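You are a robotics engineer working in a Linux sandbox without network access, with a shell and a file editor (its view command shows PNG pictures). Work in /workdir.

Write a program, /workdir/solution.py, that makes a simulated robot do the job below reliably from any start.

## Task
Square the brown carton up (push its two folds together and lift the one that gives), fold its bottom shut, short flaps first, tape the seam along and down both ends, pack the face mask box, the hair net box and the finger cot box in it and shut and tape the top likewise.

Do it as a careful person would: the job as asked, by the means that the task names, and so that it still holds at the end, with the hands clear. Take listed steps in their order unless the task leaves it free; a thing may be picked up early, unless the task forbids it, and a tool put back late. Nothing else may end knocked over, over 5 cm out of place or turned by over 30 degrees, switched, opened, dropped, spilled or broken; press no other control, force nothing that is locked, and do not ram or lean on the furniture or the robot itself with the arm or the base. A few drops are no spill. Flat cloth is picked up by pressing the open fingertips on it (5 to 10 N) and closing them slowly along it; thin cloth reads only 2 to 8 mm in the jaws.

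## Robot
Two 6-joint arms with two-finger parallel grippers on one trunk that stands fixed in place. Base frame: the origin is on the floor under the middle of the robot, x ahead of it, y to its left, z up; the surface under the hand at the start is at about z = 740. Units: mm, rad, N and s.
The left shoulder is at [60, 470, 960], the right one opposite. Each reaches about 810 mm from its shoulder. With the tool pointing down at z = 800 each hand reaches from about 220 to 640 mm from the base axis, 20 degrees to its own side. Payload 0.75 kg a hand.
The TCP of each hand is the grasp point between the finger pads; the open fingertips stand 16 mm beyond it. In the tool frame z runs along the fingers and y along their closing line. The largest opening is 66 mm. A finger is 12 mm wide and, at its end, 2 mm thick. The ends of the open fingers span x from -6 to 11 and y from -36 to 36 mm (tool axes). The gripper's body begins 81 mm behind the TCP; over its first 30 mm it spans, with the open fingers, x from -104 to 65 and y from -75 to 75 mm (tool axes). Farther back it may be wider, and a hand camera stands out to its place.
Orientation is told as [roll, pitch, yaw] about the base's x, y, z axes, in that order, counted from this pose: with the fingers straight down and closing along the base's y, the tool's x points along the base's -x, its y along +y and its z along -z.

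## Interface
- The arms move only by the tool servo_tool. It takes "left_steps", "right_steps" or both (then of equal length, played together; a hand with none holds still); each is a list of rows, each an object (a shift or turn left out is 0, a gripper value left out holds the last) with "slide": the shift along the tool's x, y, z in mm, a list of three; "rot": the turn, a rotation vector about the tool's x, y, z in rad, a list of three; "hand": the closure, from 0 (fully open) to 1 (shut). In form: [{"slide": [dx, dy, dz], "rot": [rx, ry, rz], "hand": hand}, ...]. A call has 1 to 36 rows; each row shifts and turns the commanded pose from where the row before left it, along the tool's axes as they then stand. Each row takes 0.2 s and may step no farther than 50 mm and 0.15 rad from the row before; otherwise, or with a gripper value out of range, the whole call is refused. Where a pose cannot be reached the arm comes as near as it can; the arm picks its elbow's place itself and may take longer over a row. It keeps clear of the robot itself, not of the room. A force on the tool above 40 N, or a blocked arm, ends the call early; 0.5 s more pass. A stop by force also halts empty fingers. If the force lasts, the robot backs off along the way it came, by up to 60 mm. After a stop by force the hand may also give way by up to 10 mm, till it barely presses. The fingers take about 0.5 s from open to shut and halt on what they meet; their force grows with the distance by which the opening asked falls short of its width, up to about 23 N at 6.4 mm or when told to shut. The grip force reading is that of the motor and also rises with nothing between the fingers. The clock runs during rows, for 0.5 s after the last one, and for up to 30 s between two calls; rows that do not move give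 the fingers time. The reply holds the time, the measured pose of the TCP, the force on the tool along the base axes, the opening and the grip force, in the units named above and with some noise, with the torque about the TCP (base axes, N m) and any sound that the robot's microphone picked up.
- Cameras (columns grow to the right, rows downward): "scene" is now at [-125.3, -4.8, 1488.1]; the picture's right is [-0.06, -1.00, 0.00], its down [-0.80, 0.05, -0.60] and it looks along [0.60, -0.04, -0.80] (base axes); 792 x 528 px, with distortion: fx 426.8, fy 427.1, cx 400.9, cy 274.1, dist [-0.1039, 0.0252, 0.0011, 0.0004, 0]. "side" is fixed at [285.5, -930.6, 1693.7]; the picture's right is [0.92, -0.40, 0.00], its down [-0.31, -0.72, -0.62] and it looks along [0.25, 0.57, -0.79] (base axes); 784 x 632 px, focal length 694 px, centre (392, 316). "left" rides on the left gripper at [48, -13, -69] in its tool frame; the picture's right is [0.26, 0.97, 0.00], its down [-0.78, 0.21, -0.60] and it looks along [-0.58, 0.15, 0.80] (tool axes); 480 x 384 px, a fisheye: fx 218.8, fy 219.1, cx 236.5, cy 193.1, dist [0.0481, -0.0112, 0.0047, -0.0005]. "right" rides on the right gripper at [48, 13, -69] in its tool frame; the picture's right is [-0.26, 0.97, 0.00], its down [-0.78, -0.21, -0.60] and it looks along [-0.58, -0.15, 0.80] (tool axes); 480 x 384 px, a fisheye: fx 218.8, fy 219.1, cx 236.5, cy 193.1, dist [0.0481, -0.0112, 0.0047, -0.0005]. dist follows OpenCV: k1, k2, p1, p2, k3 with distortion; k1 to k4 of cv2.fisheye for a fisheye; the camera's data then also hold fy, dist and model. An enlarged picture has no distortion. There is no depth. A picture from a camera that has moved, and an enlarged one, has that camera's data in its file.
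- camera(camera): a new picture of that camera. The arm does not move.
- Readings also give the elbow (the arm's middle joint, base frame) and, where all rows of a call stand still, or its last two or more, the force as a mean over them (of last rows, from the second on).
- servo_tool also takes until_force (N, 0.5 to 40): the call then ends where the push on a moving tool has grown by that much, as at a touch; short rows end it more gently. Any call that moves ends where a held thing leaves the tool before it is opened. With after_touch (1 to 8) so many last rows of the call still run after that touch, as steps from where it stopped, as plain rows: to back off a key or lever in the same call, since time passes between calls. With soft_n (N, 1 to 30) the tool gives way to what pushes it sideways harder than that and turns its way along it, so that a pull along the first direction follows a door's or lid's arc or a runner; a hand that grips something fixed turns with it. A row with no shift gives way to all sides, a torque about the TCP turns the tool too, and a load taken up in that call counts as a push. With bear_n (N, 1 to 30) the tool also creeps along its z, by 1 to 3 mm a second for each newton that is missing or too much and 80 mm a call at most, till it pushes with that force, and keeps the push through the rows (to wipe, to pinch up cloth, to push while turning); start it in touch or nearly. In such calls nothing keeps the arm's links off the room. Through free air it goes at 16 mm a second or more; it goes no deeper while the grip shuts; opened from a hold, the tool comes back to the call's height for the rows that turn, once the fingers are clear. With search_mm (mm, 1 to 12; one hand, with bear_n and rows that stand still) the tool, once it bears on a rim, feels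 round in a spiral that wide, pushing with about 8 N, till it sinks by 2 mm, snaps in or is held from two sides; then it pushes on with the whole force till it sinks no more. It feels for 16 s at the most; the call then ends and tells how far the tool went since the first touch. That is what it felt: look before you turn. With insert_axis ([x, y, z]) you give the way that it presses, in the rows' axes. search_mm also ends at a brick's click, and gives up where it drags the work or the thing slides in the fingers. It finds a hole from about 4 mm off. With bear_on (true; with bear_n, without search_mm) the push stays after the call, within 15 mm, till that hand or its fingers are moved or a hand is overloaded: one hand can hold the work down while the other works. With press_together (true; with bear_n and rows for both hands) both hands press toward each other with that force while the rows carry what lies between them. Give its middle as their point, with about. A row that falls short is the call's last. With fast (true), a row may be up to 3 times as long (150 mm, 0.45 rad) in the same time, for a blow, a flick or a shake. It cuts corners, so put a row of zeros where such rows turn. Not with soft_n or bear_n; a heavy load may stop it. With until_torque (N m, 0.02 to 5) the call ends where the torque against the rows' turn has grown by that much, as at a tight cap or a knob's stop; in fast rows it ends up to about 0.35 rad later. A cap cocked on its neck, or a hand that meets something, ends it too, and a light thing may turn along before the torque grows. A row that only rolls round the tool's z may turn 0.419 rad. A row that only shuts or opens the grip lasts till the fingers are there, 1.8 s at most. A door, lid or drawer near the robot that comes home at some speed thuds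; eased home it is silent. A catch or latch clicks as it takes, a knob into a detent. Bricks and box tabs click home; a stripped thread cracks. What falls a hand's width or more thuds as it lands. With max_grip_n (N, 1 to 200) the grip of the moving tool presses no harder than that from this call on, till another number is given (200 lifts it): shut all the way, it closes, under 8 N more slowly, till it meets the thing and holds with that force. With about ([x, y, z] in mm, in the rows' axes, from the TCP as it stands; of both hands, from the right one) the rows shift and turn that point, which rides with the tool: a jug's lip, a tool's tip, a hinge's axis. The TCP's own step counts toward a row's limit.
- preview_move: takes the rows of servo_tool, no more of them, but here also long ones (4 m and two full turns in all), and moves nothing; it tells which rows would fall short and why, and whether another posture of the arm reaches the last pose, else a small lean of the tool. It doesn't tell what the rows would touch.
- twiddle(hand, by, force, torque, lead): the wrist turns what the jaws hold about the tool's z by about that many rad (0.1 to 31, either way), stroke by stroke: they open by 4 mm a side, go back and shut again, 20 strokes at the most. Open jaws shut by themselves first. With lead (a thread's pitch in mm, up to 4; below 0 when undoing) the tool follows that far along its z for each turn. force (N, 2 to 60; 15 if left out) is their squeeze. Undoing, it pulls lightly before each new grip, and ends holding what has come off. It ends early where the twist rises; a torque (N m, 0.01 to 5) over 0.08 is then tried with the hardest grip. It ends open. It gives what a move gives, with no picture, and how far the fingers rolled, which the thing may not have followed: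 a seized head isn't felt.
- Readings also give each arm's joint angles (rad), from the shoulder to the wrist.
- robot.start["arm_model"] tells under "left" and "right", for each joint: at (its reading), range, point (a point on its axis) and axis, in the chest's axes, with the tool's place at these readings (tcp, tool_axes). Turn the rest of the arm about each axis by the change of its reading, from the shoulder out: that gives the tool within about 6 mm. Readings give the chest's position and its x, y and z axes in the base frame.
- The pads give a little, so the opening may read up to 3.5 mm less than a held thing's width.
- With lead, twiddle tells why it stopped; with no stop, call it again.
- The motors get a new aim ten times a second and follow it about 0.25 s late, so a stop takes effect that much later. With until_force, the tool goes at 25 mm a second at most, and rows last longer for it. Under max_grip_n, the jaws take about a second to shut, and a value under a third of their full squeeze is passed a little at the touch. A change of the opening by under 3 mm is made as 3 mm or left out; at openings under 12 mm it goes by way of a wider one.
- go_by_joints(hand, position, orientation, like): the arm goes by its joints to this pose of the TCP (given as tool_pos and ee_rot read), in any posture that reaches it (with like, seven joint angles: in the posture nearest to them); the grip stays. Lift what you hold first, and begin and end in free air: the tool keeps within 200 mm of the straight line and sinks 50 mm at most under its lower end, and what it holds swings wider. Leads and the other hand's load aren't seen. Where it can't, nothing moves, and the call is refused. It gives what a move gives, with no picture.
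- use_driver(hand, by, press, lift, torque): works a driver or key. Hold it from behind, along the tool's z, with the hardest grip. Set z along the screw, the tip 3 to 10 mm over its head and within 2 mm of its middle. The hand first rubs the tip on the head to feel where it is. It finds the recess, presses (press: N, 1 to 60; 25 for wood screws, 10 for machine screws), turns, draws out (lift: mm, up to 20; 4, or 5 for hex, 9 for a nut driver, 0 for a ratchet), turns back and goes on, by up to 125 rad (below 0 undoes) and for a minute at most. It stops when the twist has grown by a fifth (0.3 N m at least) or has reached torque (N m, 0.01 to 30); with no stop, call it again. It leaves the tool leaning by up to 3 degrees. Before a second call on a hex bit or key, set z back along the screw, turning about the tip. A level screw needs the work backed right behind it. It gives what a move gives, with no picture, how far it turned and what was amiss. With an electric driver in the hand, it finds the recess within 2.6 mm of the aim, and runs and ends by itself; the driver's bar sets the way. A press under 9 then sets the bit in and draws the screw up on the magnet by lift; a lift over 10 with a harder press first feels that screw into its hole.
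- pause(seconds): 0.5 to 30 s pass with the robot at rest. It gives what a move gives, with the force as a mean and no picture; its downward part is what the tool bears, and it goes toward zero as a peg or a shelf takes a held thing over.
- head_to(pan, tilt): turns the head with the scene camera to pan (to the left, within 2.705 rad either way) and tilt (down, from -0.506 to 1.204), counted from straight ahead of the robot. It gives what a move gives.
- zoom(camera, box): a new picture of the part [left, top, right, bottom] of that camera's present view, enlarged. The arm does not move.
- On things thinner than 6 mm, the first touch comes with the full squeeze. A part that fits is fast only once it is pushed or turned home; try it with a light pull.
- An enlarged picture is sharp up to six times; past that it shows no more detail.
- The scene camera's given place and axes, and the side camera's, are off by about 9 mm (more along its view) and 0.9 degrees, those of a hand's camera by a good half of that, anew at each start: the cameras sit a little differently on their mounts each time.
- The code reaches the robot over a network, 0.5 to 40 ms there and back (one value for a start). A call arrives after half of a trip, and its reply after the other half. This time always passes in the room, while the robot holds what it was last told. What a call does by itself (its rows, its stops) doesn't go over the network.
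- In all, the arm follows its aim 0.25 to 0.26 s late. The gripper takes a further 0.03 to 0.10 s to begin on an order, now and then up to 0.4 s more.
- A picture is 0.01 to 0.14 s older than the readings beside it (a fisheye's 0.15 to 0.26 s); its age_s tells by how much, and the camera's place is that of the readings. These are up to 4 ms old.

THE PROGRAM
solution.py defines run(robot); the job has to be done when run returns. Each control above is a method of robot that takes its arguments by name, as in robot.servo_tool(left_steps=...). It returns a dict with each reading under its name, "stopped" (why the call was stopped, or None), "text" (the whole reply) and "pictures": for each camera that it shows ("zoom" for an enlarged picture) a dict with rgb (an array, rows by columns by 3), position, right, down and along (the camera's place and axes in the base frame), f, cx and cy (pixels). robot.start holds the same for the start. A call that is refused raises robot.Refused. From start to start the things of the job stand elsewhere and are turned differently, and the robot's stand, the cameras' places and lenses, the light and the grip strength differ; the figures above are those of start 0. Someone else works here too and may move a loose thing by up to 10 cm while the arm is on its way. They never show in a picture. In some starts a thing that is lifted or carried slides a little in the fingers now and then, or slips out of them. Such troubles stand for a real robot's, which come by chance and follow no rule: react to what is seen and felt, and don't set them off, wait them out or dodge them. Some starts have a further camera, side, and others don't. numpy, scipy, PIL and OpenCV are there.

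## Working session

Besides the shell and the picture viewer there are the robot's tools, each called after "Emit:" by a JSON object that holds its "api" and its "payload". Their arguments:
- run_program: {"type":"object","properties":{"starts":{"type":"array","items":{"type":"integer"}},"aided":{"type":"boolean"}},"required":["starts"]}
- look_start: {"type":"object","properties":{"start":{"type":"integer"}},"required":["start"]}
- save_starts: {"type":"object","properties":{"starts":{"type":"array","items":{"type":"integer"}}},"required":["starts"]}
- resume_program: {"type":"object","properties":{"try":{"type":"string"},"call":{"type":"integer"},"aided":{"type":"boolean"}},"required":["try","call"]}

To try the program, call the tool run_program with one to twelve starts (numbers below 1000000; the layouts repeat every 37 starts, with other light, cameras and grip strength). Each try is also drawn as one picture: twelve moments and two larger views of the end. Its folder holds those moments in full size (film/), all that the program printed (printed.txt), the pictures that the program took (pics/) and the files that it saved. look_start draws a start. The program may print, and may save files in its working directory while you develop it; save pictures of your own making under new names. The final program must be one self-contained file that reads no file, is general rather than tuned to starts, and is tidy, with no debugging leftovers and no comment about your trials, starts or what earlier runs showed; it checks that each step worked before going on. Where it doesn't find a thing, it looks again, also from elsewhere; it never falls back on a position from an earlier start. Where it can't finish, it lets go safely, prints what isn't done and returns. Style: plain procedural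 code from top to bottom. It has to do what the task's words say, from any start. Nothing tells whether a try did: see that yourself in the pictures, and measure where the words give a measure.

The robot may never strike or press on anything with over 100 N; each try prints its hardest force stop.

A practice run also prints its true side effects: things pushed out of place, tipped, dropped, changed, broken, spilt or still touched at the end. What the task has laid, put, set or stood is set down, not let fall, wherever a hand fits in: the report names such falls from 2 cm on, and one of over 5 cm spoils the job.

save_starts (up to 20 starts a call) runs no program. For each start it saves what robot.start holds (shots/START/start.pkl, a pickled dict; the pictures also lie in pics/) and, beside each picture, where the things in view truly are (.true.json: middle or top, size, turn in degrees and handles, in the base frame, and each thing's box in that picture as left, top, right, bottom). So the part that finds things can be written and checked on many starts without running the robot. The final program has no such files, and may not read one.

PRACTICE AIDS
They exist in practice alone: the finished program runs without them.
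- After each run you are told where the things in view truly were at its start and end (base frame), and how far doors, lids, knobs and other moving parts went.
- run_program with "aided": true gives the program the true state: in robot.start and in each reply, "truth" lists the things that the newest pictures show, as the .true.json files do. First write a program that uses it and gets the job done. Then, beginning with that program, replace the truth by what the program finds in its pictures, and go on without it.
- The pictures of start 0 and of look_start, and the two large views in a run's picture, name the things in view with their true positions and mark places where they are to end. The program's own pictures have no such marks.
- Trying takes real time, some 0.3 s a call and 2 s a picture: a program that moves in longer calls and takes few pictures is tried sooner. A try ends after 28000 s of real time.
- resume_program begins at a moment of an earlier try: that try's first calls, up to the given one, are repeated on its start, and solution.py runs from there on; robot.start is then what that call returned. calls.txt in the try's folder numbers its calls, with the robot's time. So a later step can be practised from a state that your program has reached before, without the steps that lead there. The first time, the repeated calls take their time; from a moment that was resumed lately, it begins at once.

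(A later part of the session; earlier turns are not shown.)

Emit:
{"api": "run_program", "payload": {"starts": [175,177,202], "aided": true}}

```text
start 175: the program ran to its end; ended at 1193 s after 736 calls; force stops 0; side effects: none; picture: runs/108_start175/film.png
truly, at the start (base frame, mm): brown carton middle [384.0, -169.0, 742.0], turned -55.0 degrees; face mask box middle [321.0, 186.0, 765.0], turned 66.0 degrees; brown carton inside top [348.0, -195.0, 828.0], turned -55.0 degrees; hair net box middle [402.0, 151.0, 763.0], turned 66.0 degrees; finger cot box middle [480.0, 116.0, 761.0], turned 66.0 degrees; order tray middle [402.0, 151.0, 745.0], turned 66.0 degrees; brown carton back wall middle [482.0, -308.0, 752.0], turned to 178.0 degrees (shut 90.0, open 0.0); brown carton back bottom flap middle [405.0, -362.0, 752.0], turned to 0.0 degrees (shut 90.0, open 0.0); brown carton right bottom flap middle [428.0, -389.0, 745.0], turned to -0.0 degrees (shut 90.0, open 0.0); brown carton back top flap middle [559.0, -254.0, 752.0], turned to 0.0 degrees (shut 90.0, open 0.0); red tape gun middle [353.0, -517.0, 769.0], turned -7.0 degrees; brown carton left top flap middle [438.0, -89.0, 749.0], turned to 0.0 degrees (shut 90.0, open 0.0); brown carton front bottom flap middle [307.0, -223.0, 742.0], turned to 0.0 degrees (shut 90.0, open 0.0); brown carton left wall middle [364.0, -140.0, 749.0], turned to 2.0 degrees (shut 90.0, open 0.0); brown carton front top flap middle [461.0, -115.0, 742.0], turned to 0.0 degrees (shut 90.0, open 0.0); brown carton left bottom flap middle [290.0, -192.0, 749.0], turned to 0.0 degrees (shut 90.0, open 0.0)
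truly, at the end (base frame, mm): brown carton middle [457.0, -163.0, 792.0], turned -69.0 degrees; face mask box middle [359.0, -147.0, 768.0], turned 111.0 degrees; brown carton inside top [376.0, -194.0, 748.0], turned -69.0 degrees; hair net box middle [360.0, -146.0, 808.0], turned 110.0 degrees; finger cot box middle [398.0, -252.0, 764.0], turned -69.0 degrees; red tape gun middle [329.0, -529.0, 769.0], turned -2.0 degrees; brown carton right top flap middle [405.0, -271.0, 839.0], turned to 89.9 degrees (shut 90.0, open 0.0); brown carton right wall middle [422.0, -311.0, 792.0], turned to 87.7 degrees (shut 90.0, open 0.0); brown carton back top flap middle [338.0, -216.0, 843.0], turned to 90.2 degrees (shut 90.0, open 0.0); brown carton back wall middle [298.0, -232.0, 792.0], turned to 92.3 degrees (shut 90.0, open 0.0); brown carton right bottom flap middle [405.0, -271.0, 745.0], turned to 89.7 degrees (shut 90.0, open 0.0)
truly, parts that move: brown carton back wall turns from 90 (shut) to 0 (open) degrees: 178 at the start, 65.1 to 178 on the way, 92.3 at the end; brown carton back bottom flap turns from 90 (shut) to 0 (open) degrees: 0 at the start, -2 to 90.3 on the way, 90 at the end; brown carton right bottom flap turns from 90 (shut) to 0 (open) degrees: -0 at the start, -0 to 112.3 on the way, 89.7 at the end; brown carton back top flap turns from 90 (shut) to 0 (open) degrees: 0 at the start, -1.2 to 90.3 on the way, 90.2 at the end; brown carton left top flap turns from 90 (shut) to 0 (open) degrees: 0 at the start, 0 to 93.3 on the way, 89.9 at the end; brown carton front bottom flap turns from 90 (shut) to 0 (open) degrees: 0 at the start, -1.5 to 90.3 on the way, 90 at the end; brown carton left wall turns from 90 (shut) to 0 (open) degrees: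 2 at the start, 2 to 114.9 on the way, 87.7 at the end; brown carton front top flap turns from 90 (shut) to 0 (open) degrees: 0 at the start, -1.3 to 90.3 on the way, 90.2 at the end
The carton is packed and taped shut.

start 177: the program ran to its end; ended at 1289 s after 811 calls; force stops 0; side effects: none; picture: runs/108_start177/film.png
truly, at the start (base frame, mm): brown carton middle [345.0, -56.0, 742.0], turned -102.0 degrees; face mask box middle [245.0, 227.0, 765.0], turned 91.0 degrees; brown carton inside top [301.0, -47.0, 828.0], turned -102.0 degrees; hair net box middle [333.0, 229.0, 763.0], turned 91.0 degrees; finger cot box middle [419.0, 230.0, 761.0], turned 91.0 degrees; order tray middle [333.0, 229.0, 745.0], turned 91.0 degrees; brown carton left bottom flap middle [264.0, -4.0, 749.0], turned to 0.0 degrees (shut 90.0, open 0.0); brown carton left wall middle [352.0, -22.0, 749.0], turned to 2.0 degrees (shut 90.0, open 0.0); brown carton front bottom flap middle [253.0, -37.0, 742.0], turned to 0.0 degrees (shut 90.0, open 0.0); brown carton left top flap middle [440.0, -40.0, 749.0], turned to 0.0 degrees (shut 90.0, open 0.0); brown carton back bottom flap middle [219.0, -204.0, 752.0], turned to 0.0 degrees (shut 90.0, open 0.0); brown carton front top flap middle [437.0, -75.0, 742.0], turned to 0.0 degrees (shut 90.0, open 0.0); brown carton back wall middle [311.0, -223.0, 752.0], turned to 178.0 degrees (shut 90.0, open 0.0); brown carton right bottom flap middle [216.0, -239.0, 745.0], turned to -0.0 degrees (shut 90.0, open 0.0); brown carton right wall middle [304.0, -257.0, 745.0], turned to 2.0 degrees (shut 90.0, open 0.0); brown carton back top flap middle [403.0, -241.0, 752.0], turned to 0.0 degrees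 (shut 90.0, open 0.0)
truly, at the end (base frame, mm): brown carton middle [453.0, -166.0, 792.0], turned -69.0 degrees; face mask box middle [355.0, -151.0, 768.0], turned -69.0 degrees; brown carton inside top [372.0, -197.0, 748.0], turned -69.0 degrees; hair net box middle [358.0, -150.0, 808.0], turned -69.0 degrees; finger cot box middle [399.0, -256.0, 764.0], turned -69.0 degrees; red tape gun middle [368.0, -511.0, 769.0], turned -23.0 degrees; brown carton right top flap middle [399.0, -274.0, 839.0], turned to 89.9 degrees (shut 90.0, open 0.0); brown carton right wall middle [416.0, -314.0, 792.0], turned to 87.7 degrees (shut 90.0, open 0.0); brown carton back top flap middle [333.0, -219.0, 843.0], turned to 90.1 degrees (shut 90.0, open 0.0); brown carton back wall middle [293.0, -234.0, 792.0], turned to 92.3 degrees (shut 90.0, open 0.0); brown carton right bottom flap middle [399.0, -274.0, 745.0], turned to 89.7 degrees (shut 90.0, open 0.0)
truly, parts that move: brown carton left bottom flap turns from 90 (shut) to 0 (open) degrees: 0 at the start, 0 to 99.5 on the way, 89.7 at the end; brown carton left wall turns from 90 (shut) to 0 (open) degrees: 2 at the start, 2 to 116.8 on the way, 87.7 at the end; brown carton front bottom flap turns from 90 (shut) to 0 (open) degrees: 0 at the start, -1.5 to 90.3 on the way, 90 at the end; brown carton left top flap turns from 90 (shut) to 0 (open) degrees: 0 at the start, 0 to 96.9 on the way, 89.9 at the end; brown carton back bottom flap turns from 90 (shut) to 0 (open) degrees: 0 at the start, -1.6 to 90.3 on the way, 90 at the end; brown carton front top flap turns from 90 (shut) to 0 (open) degrees: 0 at the start, -1 to 90.3 on the way, 90.2 at the end; brown carton back wall turns from 90 (shut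) to 0 (open) degrees: 178 at the start, 63.2 to 178 on the way, 92.3 at the end; brown carton right bottom flap turns from 90 (shut) to 0 (open) degrees: -0 at the start, -0 to 115.7 on the way, 89.7 at the end
Once more, because a move was stopped: stopped in row 6 (left hand): the held thing left the tool; the commanded pose is now the measured one
Once more, because a move was stopped: stopped in row 1 (left hand): the held thing left the tool; the commanded pose is now the measured one
Once more, because a move was stopped: stopped in row 13 (right hand): the held thing left the tool; the commanded pose is now the measured one
The carton is packed and taped shut.

start 202: the program ran to its end; ended at 1238 s after 762 calls; force stops 0; side effects: none; picture: runs/108_start202/film.png
truly, at the start (base frame, mm): brown carton middle [389.0, -265.0, 742.0], turned -75.0 degrees; face mask box middle [463.0, -45.0, 765.0], turned -177.0 degrees; brown carton inside top [346.0, -277.0, 828.0], turned -75.0 degrees; hair net box middle [458.0, 43.0, 763.0], turned -177.0 degrees; finger cot box middle [453.0, 129.0, 761.0], turned -177.0 degrees; order tray middle [458.0, 43.0, 745.0], turned -177.0 degrees; brown carton left wall middle [379.0, -231.0, 749.0], turned to 2.0 degrees (shut 90.0, open 0.0); brown carton left top flap middle [466.0, -207.0, 749.0], turned to 0.0 degrees (shut 90.0, open 0.0); brown carton left bottom flap middle [293.0, -255.0, 749.0], turned to 0.0 degrees (shut 90.0, open 0.0); brown carton front bottom flap middle [298.0, -290.0, 742.0], turned to 0.0 degrees (shut 90.0, open 0.0); brown carton back wall middle [434.0, -429.0, 752.0], turned to 178.0 degrees (shut 90.0, open 0.0); brown carton front top flap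 middle [479.0, -240.0, 742.0], turned to 0.0 degrees (shut 90.0, open 0.0); brown carton back bottom flap middle [343.0, -454.0, 752.0], turned to 0.0 degrees (shut 90.0, open 0.0); brown carton right wall middle [443.0, -463.0, 745.0], turned to 2.0 degrees (shut 90.0, open 0.0); brown carton back top flap middle [524.0, -404.0, 752.0], turned to 0.0 degrees (shut 90.0, open 0.0); brown carton right bottom flap middle [356.0, -486.0, 745.0], turned to -0.0 degrees (shut 90.0, open 0.0)
truly, at the end (base frame, mm): brown carton middle [436.0, -238.0, 792.0], turned -72.0 degrees; face mask box middle [340.0, -213.0, 768.0], turned 108.0 degrees; brown carton inside top [353.0, -264.0, 748.0], turned -72.0 degrees; hair net box middle [339.0, -214.0, 808.0], turned 108.0 degrees; finger cot box middle [374.0, -327.0, 764.0], turned -72.0 degrees; brown carton right top flap middle [377.0, -343.0, 839.0], turned to 89.9 degrees (shut 90.0, open 0.0); red tape gun middle [406.0, -665.0, 769.0], turned 21.0 degrees; brown carton right wall middle [391.0, -383.0, 792.0], turned to 87.7 degrees (shut 90.0, open 0.0); brown carton back top flap middle [314.0, -283.0, 843.0], turned to 90.2 degrees (shut 90.0, open 0.0); brown carton back wall middle [273.0, -297.0, 792.0], turned to 92.3 degrees (shut 90.0, open 0.0); brown carton front top flap middle [395.0, -251.0, 843.0], turned to 90.2 degrees (shut 90.0, open 0.0); brown carton right bottom flap middle [377.0, -343.0, 745.0], turned to 89.7 degrees (shut 90.0, open 0.0); brown carton back bottom flap middle [314.0, -283.0, 742.0], turned to 90.0 degrees (shut 90.0, open 0.0); brown carton left top flap middle [332.0, -192.0, 839.0], turned to 89.9 degrees (shut 90.0, open 0.0)
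truly, parts that move: brown carton left wall turns from 90 (shut) to 0 (open) degrees: 2 at the start, 2 to 116.2 on the way, 87.7 at the end; brown carton left top flap turns from 90 (shut) to 0 (open) degrees: 0 at the start, -0.1 to 95.5 on the way, 89.9 at the end; brown carton left bottom flap turns from 90 (shut) to 0 (open) degrees: 0 at the start, 0 to 96.8 on the way, 89.7 at the end; brown carton front bottom flap turns from 90 (shut) to 0 (open) degrees: 0 at the start, -1.2 to 90.3 on the way, 90 at the end; brown carton back wall turns from 90 (shut) to 0 (open) degrees: 178 at the start, 63.8 to 178 on the way, 92.3 at the end; brown carton front top flap turns from 90 (shut) to 0 (open) degrees: 0 at the start, -1.1 to 90.3 on the way, 90.2 at the end; brown carton back bottom flap turns from 90 (shut) to 0 (open) degrees: 0 at the start, -1.5 to 90.3 on the way, 90 at the end; brown carton right wall turns from 90 (shut) to 0 (open) degrees: 2 at the start, 2 to 116.2 on the way, 87.7 at the end
The carton is packed and taped shut.
```

```bash
cd /workdir; awk '/MARK 6/{f=1} /MARK 7/{f=0} f' runs/108_start175/notes.txt | cut -c1-190; grep -n "def held_note" -A14 dev/dbg.py; grep -n "def bnote" -A14 dev/dbg.py; sed -n 430,434p runs/107_start175/calls.txt | tr '\n' ';'
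```

```text
408 MARK 6
418 SEEN carton [373 -194 -67 92 0 0 0 1] bad0.01 d0.6 c[376 -195 792] yaw-67 sh88 B-/90/-/- T-/0/-/0
420 SEEN hair net box [401 151 66 3 0 0] bad0.02 d0.6 err[-1. 0.]
422 SEEN finger cot box [480 116 66 3 0 0] bad0.02 d0.8 err[-0. 0.]
424 SEEN face mask box [321 187 66 3 0 0] bad0.02 d0.5 err[-0. 1.]
grips [-9. -9. 1. 1. 1. 1. 1. 1.]
grips [-9. -9. 1. 1. 1. 1. 1. 1.]
428 SEEN face mask box left [322 184 66 5 0 0] bad0.04 d0.5 err[1. -2.]
aside [0. 0. 0.]
432 gripped b[323 185 765] in[-12 -1 25] c[376 -195 792] yaw-67 sh8 F[-2 1 1] w51
433 lifted b[323 185 842] in[-12 -1 24] c[376 -195 792] yaw-67 sh8 F[3 -2 -3] w51
443 HELD face mask [2 0 1 0 1 -1] bad0.14 err[-0. -1. 3.]
445 shown b[374 47 967] in[-12 0 23] c[376 -195 792] yaw-67 sh8 F[4 -3 -1] w51
448 gripped b[375 48 967] in[26 2 8] c[376 -195 792] yaw-67 sh8 F[1 0 1] w51
450 taken b[375 48 967] in[25 1 9] c[376 -195 792] yaw-67 sh8 F[1 1 1] w51
453 SEEN carton [373 -193 -67 92 0 0 -1 1] bad0.10 d0.5 c[376 -195 792] yaw-67 sh88 B90/90/90/90 T-0/0/1/0
455 over b[358 -154 899] in[27 2 6] c[376 -195 792] yaw-67 sh8 F[-1 0 0] w51
456 in b[356 -145 783] in[25 2 7] c[376 -195 792] yaw-67 sh8 F[0 -1 2] w51
457 down b[356 -146 769] in[25 2 6] c[376 -195 792] yaw-67 sh8 F[-2 -3 5] w51
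459 left b[356 -146 768] in[35 5 203] c[376 -194 792] yaw-67 sh8 F[0 0 -2] w66
460 HELD face mask [100] bad0.00 err[-3. 0. 22.]
225:def held_note(name, pic, shapes, x, bad, centre):
226-    t = truth(name + ' box')
227-    say(S['n'], 'HELD', name, x.round().astype(int), 'bad%.2f' % bad, 'err%s' % (centre - t['centre']).round() if t else '')
228-    cv2.imwrite('ov_%03d_held.jpg' % S['n'], overlay(pic, shapes, box_in(pic, name)))
229-
230-
231-def bnote(tag, name, hand):
232-    t = truth(name + ' box')
233-    out = tag
234-    if t:
235-        p, R = pose(hand)
236-        out += ' b%s in%s' % (vec(*t['centre']).astype(int), (R.T @ (t['centre'] - p)).round().astype(int))
237-    try:
238-        out += ' ' + short()[:28]
239-    except Exception:
231:def bnote(tag, name, hand):
232-    t = truth(name + ' box')
233-    out = tag
234-    if t:
235-        p, R = pose(hand)
236-        out += ' b%s in%s' % (vec(*t['centre']).astype(int), (R.T @ (t['centre'] - p)).round().astype(int))
237-    try:
238-        out += ' ' + short()[:28]
239-    except Exception:
240-        pass
241-    say(S['n'], ' '.join(out.split()), 'F%s w%.0f' % (force(hand).round().astype(int), width(hand)))
242-
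243-
244-def true_gun():
245-    t = truth('red tape gun')
430 704.7 s servo_tool;431 705.8 s go_by_joints;432 710.1 s servo_tool;433 710.1 s camera;434 711.0 s servo_tool;
```

```bash
cd /workdir; ls -la /tmp/final_107.py solution.py; diff -r dev /tmp/dev_107 | head
```

```text
-rw-r--r-- 1 agent agent  97872 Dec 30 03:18 /tmp/final_107.py
-rw-r--r-- 1 agent agent 109585 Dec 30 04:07 solution.py
```

```bash
cd /workdir; grep -n "^def " dev/s4.py; sed -n '/^def find_held_box/,/^def stow/p' dev/s4.py
```

```text
4:def flipping_rolls(hand):
11:def flipping_stations(c, e, c2, e2):
15:def gun_rest():
34:def flip():
45:def size_of(name):
49:def hold_box(hand, name, centre, axes):
57:def box_at(centre, axes):
63:def in_carton(p):
68:def box_grips(name, b, d):
82:def on_box(name, b, hand, n, tilt):
86:def off_neighbours(name, at):
96:def grasp(hand, name):
104:def pick_box(name):
129:def find_held_box(name, hand, pic):
143:def hand_over(name):
165:def berth(name):
176:def find_open(**options):
183:def stow(name, c, e):
210:def pack(name):
225:def set_down(hand, name):
def find_held_box(name, hand, pic):
    """Measures where a box is that a hand holds; returns its middle and axes."""
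    def placed(x):
        return p + R @ S['box'][0] + axes @ x[:3], axes @ rotm(np.radians(x[3:]))

    def draw(x):
        return drawn(pic, [corners(slab(placed(x)[0], placed(x)[1].T, size_of(name) / 2))])

    p, R = pose(hand)
    axes = R @ S['box'][1]
    x, _, bad = fit(pic, box_in(pic, name, p[2] + 15), draw, np.zeros(6), (10, 3, 5, 2, 7, 2), (24, 24, 12, 6, 3)); held_note(name, pic, draw(x), x, bad, placed(x)[0])
    return placed(x * (bad < 0.6))


def hand_over(name):
    """Shows the box to the right hand, which takes it by its free end."""
    def taking(back):
        return centre + axes @ vec(-27 - back, 0, 6 + back * 0.65), axes @ lean(X, 0)

    centre, axes = vec(375, np.clip(S['things']['carton'][0][1] + 240, 20, 70), 965), turn(X, 18) @ level(Y)
    travel('left', box_at(centre, axes), pace=0.08)
    travel('right', (centre + axes @ vec(-72, 0, 88), axes @ turn(Y, -30) @ lean(X, 0)), grip=66)
    settle('left')
    drive({'right': [S['q']['right']] * 2})
    centre, axes = find_held_box(name, 'left', hand_look('right'))
    go('right', taking(40))
    settle('right'); bnote('shown', name, 'left')
    go('right', taking(0), step=10, rest=1)
    settle('right')
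    grasp('right', name)
    hold_box('right', name, centre, axes)
    unload('left')
    jaws('left', 66)
    go('left', backed(aim('left'), 110), step=20); bnote('taken', name, 'right')


def berth(name):
    """Where a box goes in the carton, along it and above its floor: the first left, another on it if the flaps will shut, one right."""
    taken = list(S['packed'].values())
    if not taken:
        return -52, 0
    first = size_of(next(iter(S['packed'])))[2]
    if not any(floor for _, floor in taken) and (first + size_of(name)[2] < 87 or len(taken) > 1):
        return -52, first
    return 63, 0


def find_open(**options):
    """The middle and the long direction of the upright, open carton."""
    c, e, _, _ = find_standing(UPRIGHT, [0] * 4, **options)
    S['things']['carton'] = upright(c, e, (126, 90, 140))
    return c, e


def stow(name, c, e):
```

```bash
cd /workdir; cp /tmp/final_107.py solution.py; sed -n 1,128p dev/s4.py; sed -n '/^def pack/,$p' dev/s4.py; cat tools/rp.py
```

```text
# ---------------------------------------------------------------- turning over and packing

def flipping_rolls(hand):
    """The right hand rolls the carton either way round, while it spins on the left fingertips."""
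    if hand == 'left':
        return [lambda e, t: lean(-e, 82)]
    return [lambda e, t, way=way: turn(e, way * 180 * (1 - t)) @ lean(e, 99 - 18 * t) for way in (-1, 1)]


def flipping_stations(c, e, c2, e2):
    return turning_stations(vec(*c[:2], BOTTOM_UP - 24), e, vec(*c2[:2], UPRIGHT + 24), e2, 915)


def gun_rest():
    """A place for the gun, its present one if that will do, where it is not in the way of turning the carton over."""
    def cost(place):
        return np.linalg.norm(place_change(S['place']['tape gun'], place) * (1, 1, 2)) / 1500

    def merit(place):
        yield from gun_room(place)
        S['things'].update(gun_blocks(place))
        yield best_roll('right', flipping_rolls('right'), flipping_stations(*S['work'], *S['work'])[::2])[0] / 0.7
        yield min(slack('right', raising(place))[0], slack('right', laying(place, HANGING))[0]) / 0.2

    things = dict(S['things'])
    S['things']['carton'] = upright(S['work'][0] + Z * BOTTOM_UP, S['work'][1], (126, 90, 137))
    places = [vec(x, y, yaw) for x in range(400, 561, 20) for y in range(-680, -440, 20) for yaw in (0, 20)]
    place = best_of([S['place']['tape gun']] + places, cost, merit); plan_note('gun', place, cost, merit)
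    S['things'] = things
    return place


def flip():
    """Turns the carton on its taped bottom."""
    c2, e2 = S['work']
    withdraw(*HANDS)
    c, e, _, _ = find_standing(BOTTOM_UP, [90] * 4)
    S['things']['carton'] = upright(vec(*c[:2], TABLE), e, (126, 90, 190))
    move([aim('left')], [aim('right')], grip={'left': 0, 'right': 60})
    turn_over({h: flipping_rolls(h) for h in HANDS}, flipping_stations(c, e, c2, e2))
    S['things']['carton'], S['place']['carton'] = upright(vec(*c2[:2], UPRIGHT), e2, (126, 90, 140)), vec(*c2[:2], azimuth(e2))


def size_of(name):
    return S['size'].get(name, BOXES[name])


def hold_box(hand, name, centre, axes):
    """Notes where a box is in a hand's own frame; axes has its length, width and height as columns."""
    p, R = pose(hand)
    centre = centre + axes[:, 1] * ((p - centre) @ axes[:, 1])
    S['carried'], S['box'] = name, (R.T @ (centre - p), R.T @ axes)
    S['held'][hand] = np.array([np.r_[R.T @ (centre + axes[:, 0] * k * (BOXES[name][0] / 2 - 22) - p), 36] for k in (-1, 0, 1)])


def box_at(centre, axes):
    """The pose of the hand that has the box, for the box to be at a place."""
    R = axes @ S['box'][1].T
    return centre - R @ S['box'][0], R


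def in_carton(p):
    c, axes, half = S['things']['carton']
    return bool((np.abs(axes @ (p - c)) < half)[:2].all())


def box_grips(name, b, d):
    """The ways to grip a box, the best first: its ease, the hand, the level direction that the hand leans to, and by how much.
    The left hand leans outward on one end and leaves the other end to the right hand, which alone reaches into the carton."""
    def worth(comfort, hand, _, tilt):
        return comfort / 50 + (min(comfort, 0.12) * 5 + tilt / 50 if hand == 'left' else min(comfort, 0.5) * 3.1)

    grips = [('right', n, 0) for n in (d, -d)] + [('left', n, tilt) for tilt in (52, 46, 40) for n in (d, -d) if not in_carton(b)]
    if in_carton(b):
        grips = [g for g in grips if g[1] @ (b - S['things']['carton'][0]) >= 0]
    ignore = ('table', 'back', 'tray', *BOXES) + ('carton',) * in_carton(b)
    eases = [ease(g[0], [shifted(on_box(name, b, *g), Z * up) for up in (70, 0)], 66, ignore)[0] for g in grips]; say('grips', np.round(eases, 1))
    return [g for _, g in sorted(zip(eases, grips), key=lambda t: -worth(t[0], *t[1]))]


def on_box(name, b, hand, n, tilt):
    return b + n * (min(54 - tilt / 2, BOXES[name][0] / 2 - 17) if hand == 'left' else -28) + Z * 5, lean(n, tilt)


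def off_neighbours(name, at):
    """A pose for gripping a box, moved as far along the closing line as it takes to keep the fingertips off the other boxes."""
    def room(mm):
        tips = vec(*[(*at[0] + at[1] @ vec(x, mm + y, 12), 0) for x in (-6, 11) for y in (-35, 35)])
        return min(6, gap_to(tips, others)) - abs(mm) / 10

    others, play = [S['things'][other] for other in BOXES if other != name and other in S['things']], 30 - size_of(name)[1] / 2
    return shifted(at, at[1][:, 1] * max(np.linspace(-play, play, 9), key=room)) if others else at


def grasp(hand, name):
    """Shuts a hand gently on a box; the opening tells which side of it is up."""
    jaws(hand, 0, max_grip_n=10); bnote('gripped', name, hand)
    if not BOXES[name][2] - 6 < width(hand) < BOXES[name][1] + 5:
        raise Failed('the %s box was missed' % name)
    S['size'][name] = BOXES[name][[0, 1, 2] if width(hand) + 1 > BOXES[name][1:].mean() else [0, 2, 1]]


def pick_box(name):
    def hover(b, d):
        grip[:] = next(g for g in box_grips(name, b, d) if g[0] == hand)
        enter(hand, [shifted(on_box(name, b, *grip), Z * up) for up in (height, 0)], grip=66, rest=3)

    for other in BOXES:
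        if other != name and other in S['things']:
            with suppress(Failed):
                find_box(other)
    grip, (b, d) = [], find_box(name)
    hand, height = box_grips(name, b, d)[0][0], 200 if in_carton(b) else 70
    b, d = hovering((b, d), lambda **options: find_box(name, **options), hover, hand)
    n, axes = d * np.sign(d @ grip[1]), S['things'][name][1].T
    at = off_neighbours(name, on_box(name, b, hand, n, grip[2])); say('aside', np.round(at[0] - on_box(name, b, hand, n, grip[2])[0]))
    go(hand, shifted(at, Z * (height - 25)))
    settle(hand)
    go(hand, at, step=10, rest=1)
    if lag(hand)[2] > -10:
        settle(hand)
    grasp(hand, name)
    del S['things'][name]
    hold_box(hand, name, b, axes if n @ d > 0 else axes * (-1, -1, 1))
    go(hand, shifted(at, Z * (height + 10)), step=15); bnote('lifted', name, hand)


def pack(name):
    """Takes a box from wherever it is, on the table or in a hand, and lays it in the carton."""
    check_hands()
    for h in HANDS[::-1]:
        if not holding(h):
            jaws(h, 66)
            withdraw(h)
    c, e = find_open(free=[h for h in HANDS if not holding(h)])
    if not any(map(holding, HANDS)):
        pick_box(name)
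    if holding('left'):
        hand_over(name)
    stow(name, c, e)


def set_down(hand, name):
    """Lays the box in a hand on a free spot of the table."""
    def at(place, up):
        return box_at(vec(*place[:2], TABLE + size_of(name)[2] / 2 + up), level(heading(place[2])))

    def merit(place):
        yield 1 if on_table([vec(*place[:2], 0) - X * 70]) else -9
        yield ease(hand, [at(place, 120), at(place, 15)], 66, ('table',))[0]

    places = [(x, y * SIDE[hand], yaw) for x in (350, 420, 490) for y in range(50, 700, 70) for yaw in range(0, 360, 45)]
    place = best_of(places, lambda _: 0, merit)
    enter(hand, [at(place, 120), at(place, -3)])
    go(hand, at(place, 20))
    go(hand, at(place, -3), step=4, rest=1)
    jaws(hand, 66)
    unload(hand)
"""offline replay of pictures: exec this, then load(run, call) -> developed picture, with S as it was"""
import pickle,glob,json,os,sys,time
src=''.join(open('/workdir/dev/%s.py'%f).read() for f in ('base','v','f','cal','dbg','s1','s2','s3','s4')); exec(src)
exec(open('/workdir/tools/mont.py').read().split("if __name__")[0])
np.set_printoptions(suppress=True,linewidth=200,precision=2)
log_reply=lambda r:None
LOGS={}
def rundir(run): return glob.glob('/workdir/runs/'+run)[0] if glob.glob('/workdir/runs/'+run) else glob.glob('/workdir/runs/'+run+'*')[0]
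def state(run,call):
    d=rundir(run)
    if d not in LOGS: LOGS[d]=[(l[0],pickle.loads(l[2])) for l in pickle.load(open(d+'/log.pkl','rb'))]
    for r,s in LOGS[d]:
        if 'left_tool_pos' in r: last=r
        if 'truth' in r: tr=r['truth']
        if s['n']==call: break
    S.clear(); S.update(pickle.loads(pickle.dumps(s))); S['last']=last
    try: S['truth']=tr
    except NameError: pass
    return d
def rawpic(d,call):
    C=[int(l.split()[0]) for l in open(d+'/calls.txt') if l.split()[-1] in ('zoom','camera')]; f=sorted(glob.glob(d+'/pics/*.png'),key=lambda f:int(f.split('/')[-1].split('_')[0]))[C.index(call)-len(C)]; p=json.load(open(f[:-3]+'json')); p['rgb']=cv2.imread(f)[:,:,::-1].copy()
    for k in ('position','right','down','along'): p[k]=np.array(p[k],float)
    return f.split('_')[-1][:-4],p
class One:
    def __init__(s,k,p): s.r={'pictures':{k:p}}
    def zoom(s,**k): return s.r
    def camera(s,**k): return s.r
def load(run,call):
    d=state(run,call); k,p=rawpic(d,call); S['robot']=One(k,p)
    return look(WHOLE_TABLE) if k=='zoom' else hand_look(k)
def show(ims,cols=3,w=560,names=None):
    mont([cv2.resize(i,(w,int(w*i.shape[0]/i.shape[1])),interpolation=cv2.INTER_AREA) for i in ims],cols,1,'/workdir/view/m.png',names or ['']*len(ims))
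```

```bash
cd /workdir; sed -n 425,462p runs/107_start175/calls.txt | cut -c1-260; cat runs/107_start175/printed.txt | head -20; ls runs/107_start175 | head
```

```text
425 701.1 s zoom
426 701.2 s zoom
427 701.3 s zoom
428 701.4 s zoom
429 701.5 s zoom
430 704.7 s servo_tool
431 705.8 s go_by_joints
432 710.1 s servo_tool
433 710.1 s camera
434 711.0 s servo_tool
435 711.9 s servo_tool
436 712.8 s servo_tool
437 713.7 s servo_tool
438 714.7 s servo_tool
439 716.4 s servo_tool
440 718.3 s servo_tool
441 720.0 s servo_tool
442 722.9 s servo_tool
443 724.2 s go_by_joints
444 726.5 s servo_tool
445 729.9 s servo_tool
446 730.8 s servo_tool
447 731.7 s servo_tool
448 731.7 s camera
449 733.1 s servo_tool
450 734.0 s servo_tool
451 735.0 s servo_tool
452 736.7 s servo_tool
453 737.6 s servo_tool
454 742.3 s servo_tool
455 744.0 s servo_tool
456 745.1 s servo_tool
457 749.3 s servo_tool
458 750.0 s go_by_joints
459 750.0 s zoom
460 750.1 s zoom
461 751.0 s servo_tool
462 754.3 s servo_tool
Once more, because the face mask box was missed
Once more, because the face mask box was missed
Once more, because the face mask box was missed
Once more, because the face mask box was missed
Once more, because the face mask box was missed
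Stopped, because the face mask box was missed
Not done: packing the face mask box, packing the hair net box, packing the finger cot box, folding its top shut, taping its top, taking the hands away
calls.txt
film
film.png
pics
printed.txt
solution.py
```

```bash
cd /workdir; ls runs/107_start175/pics | sed -n '470,560p' | tr '\n' ' ' | sed 's/[0-9]*_[a-z]*.json//g'; ls runs/107_start175/pics | grep png | awk -F_ '$1>=476 && $1<=540' | tr '\n' ' '
```

```text
478_left.png 494_right.png 506_zoom.png 507_zoom.png 515_right.png 527_zoom.png 528_zoom.png 536_right.png 
```

```bash
cd /workdir; P=runs/107_start175/pics; python3 tools/m.py 3 520 $P/478_left.png $P/494_right.png $P/515_right.png $P/536_right.png $P/556_right.png $P/574_right.png; ls $P | grep png | awk -F_ '$1>=540' | tr '\n' ' '; sed -n '/^def held_note/,/^def /p' dev/dbg.py; sed -n '/^def box_in/,/^def /p' dev/f.py;  sed -n '/^def fit/,/^def /p' dev/v.py
```

```text
547_zoom.png 548_zoom.png 556_right.png 568_zoom.png 569_zoom.png 574_right.png 584_zoom.png 585_zoom.png 592_right.png def held_note(name, pic, shapes, x, bad, centre):
    t = truth(name + ' box')
    say(S['n'], 'HELD', name, x.round().astype(int), 'bad%.2f' % bad, 'err%s' % (centre - t['centre']).round() if t else '')
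    cv2.imwrite('ov_%03d_held.jpg' % S['n'], overlay(pic, shapes, box_in(pic, name)))


def bnote(tag, name, hand):
def box_in(pic, name, z=TABLE + 40):
    """The hull of the largest patch of a box's colour, bridging its white labels; the box is at about the height z."""
    near = on_level(pic, pixels(*pic['hue'].shape), z)[..., 0] < 740
    colour = cv2.morphologyEx(np.uint8((tinted(pic, name) > 0.4) & near), cv2.MORPH_OPEN, np.ones((2, 2)))
    pieces = cv2.connectedComponents(colour)[1]
    colour *= np.bincount(pieces.ravel())[pieces] > 0.01 * colour.sum()
    gap = int(np.clip(22 * pic['f'] / (pic['position'][2] - z), 3, 70))
    count, patch = cv2.connectedComponents(cv2.dilate(colour, np.ones((gap, gap))))
    mask = np.zeros(colour.shape, np.float32)
    if count > 1:
        cv2.fillConvexPoly(mask, cv2.convexHull(cv2.findNonZero(colour * (patch == np.bincount(patch[colour > 0]).argmax()))), 1)
    return mask


def around(solids, mm):
def fit(pic, seen, draw, x0, spread, reaches=(24, 12, 6, 3), covers=lambda x: []):
    """Changes x till the shapes draw(x) have the outline of what is seen; spread tells how far each number may be off.
    Returns x, the weight matrix of what the picture tells about it, and the share of the outline that disagrees."""
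    x, spread = vec(*x0), vec(*spread)
    for reach in np.repeat(reaches, 2):
        i, j, t, n = rim(draw(x), covers(x))
        if len(i) < 12:
            return x, np.zeros((len(x), len(x))), 1.0
        U = np.array([np.vstack(draw(x + d)) for d in np.vstack([x * 0, np.diag(spread / 100)])])
        u = U[:, i] + (U[:, j] - U[:, i]) * t
        off, clear = edges(pic, seen, u[0], n, reach)
        J, found, off, change = ((u[1:] - u[0]) * n).sum(2).T * 100, np.isfinite(off), np.nan_to_num(off), x * 0
        for scale in (reach, reach / 2, reach / 4, reach / 4):
            left = off - J @ change
            trust = found / (1 + (left / scale) ** 2) ** 2 / (4 + reach)
            weight = J.T * trust @ J
            change = np.linalg.solve(weight + np.eye(len(x)), J.T * trust @ off - (x - x0) / spread)
        x += change * spread
    return x, weight / np.outer(spread, spread), 1 - (found & (np.abs(left) < 3.5)).sum() / ((clear | found).sum() + 3)


def seek(pic, seen, draw, x0, z, yaws):
```

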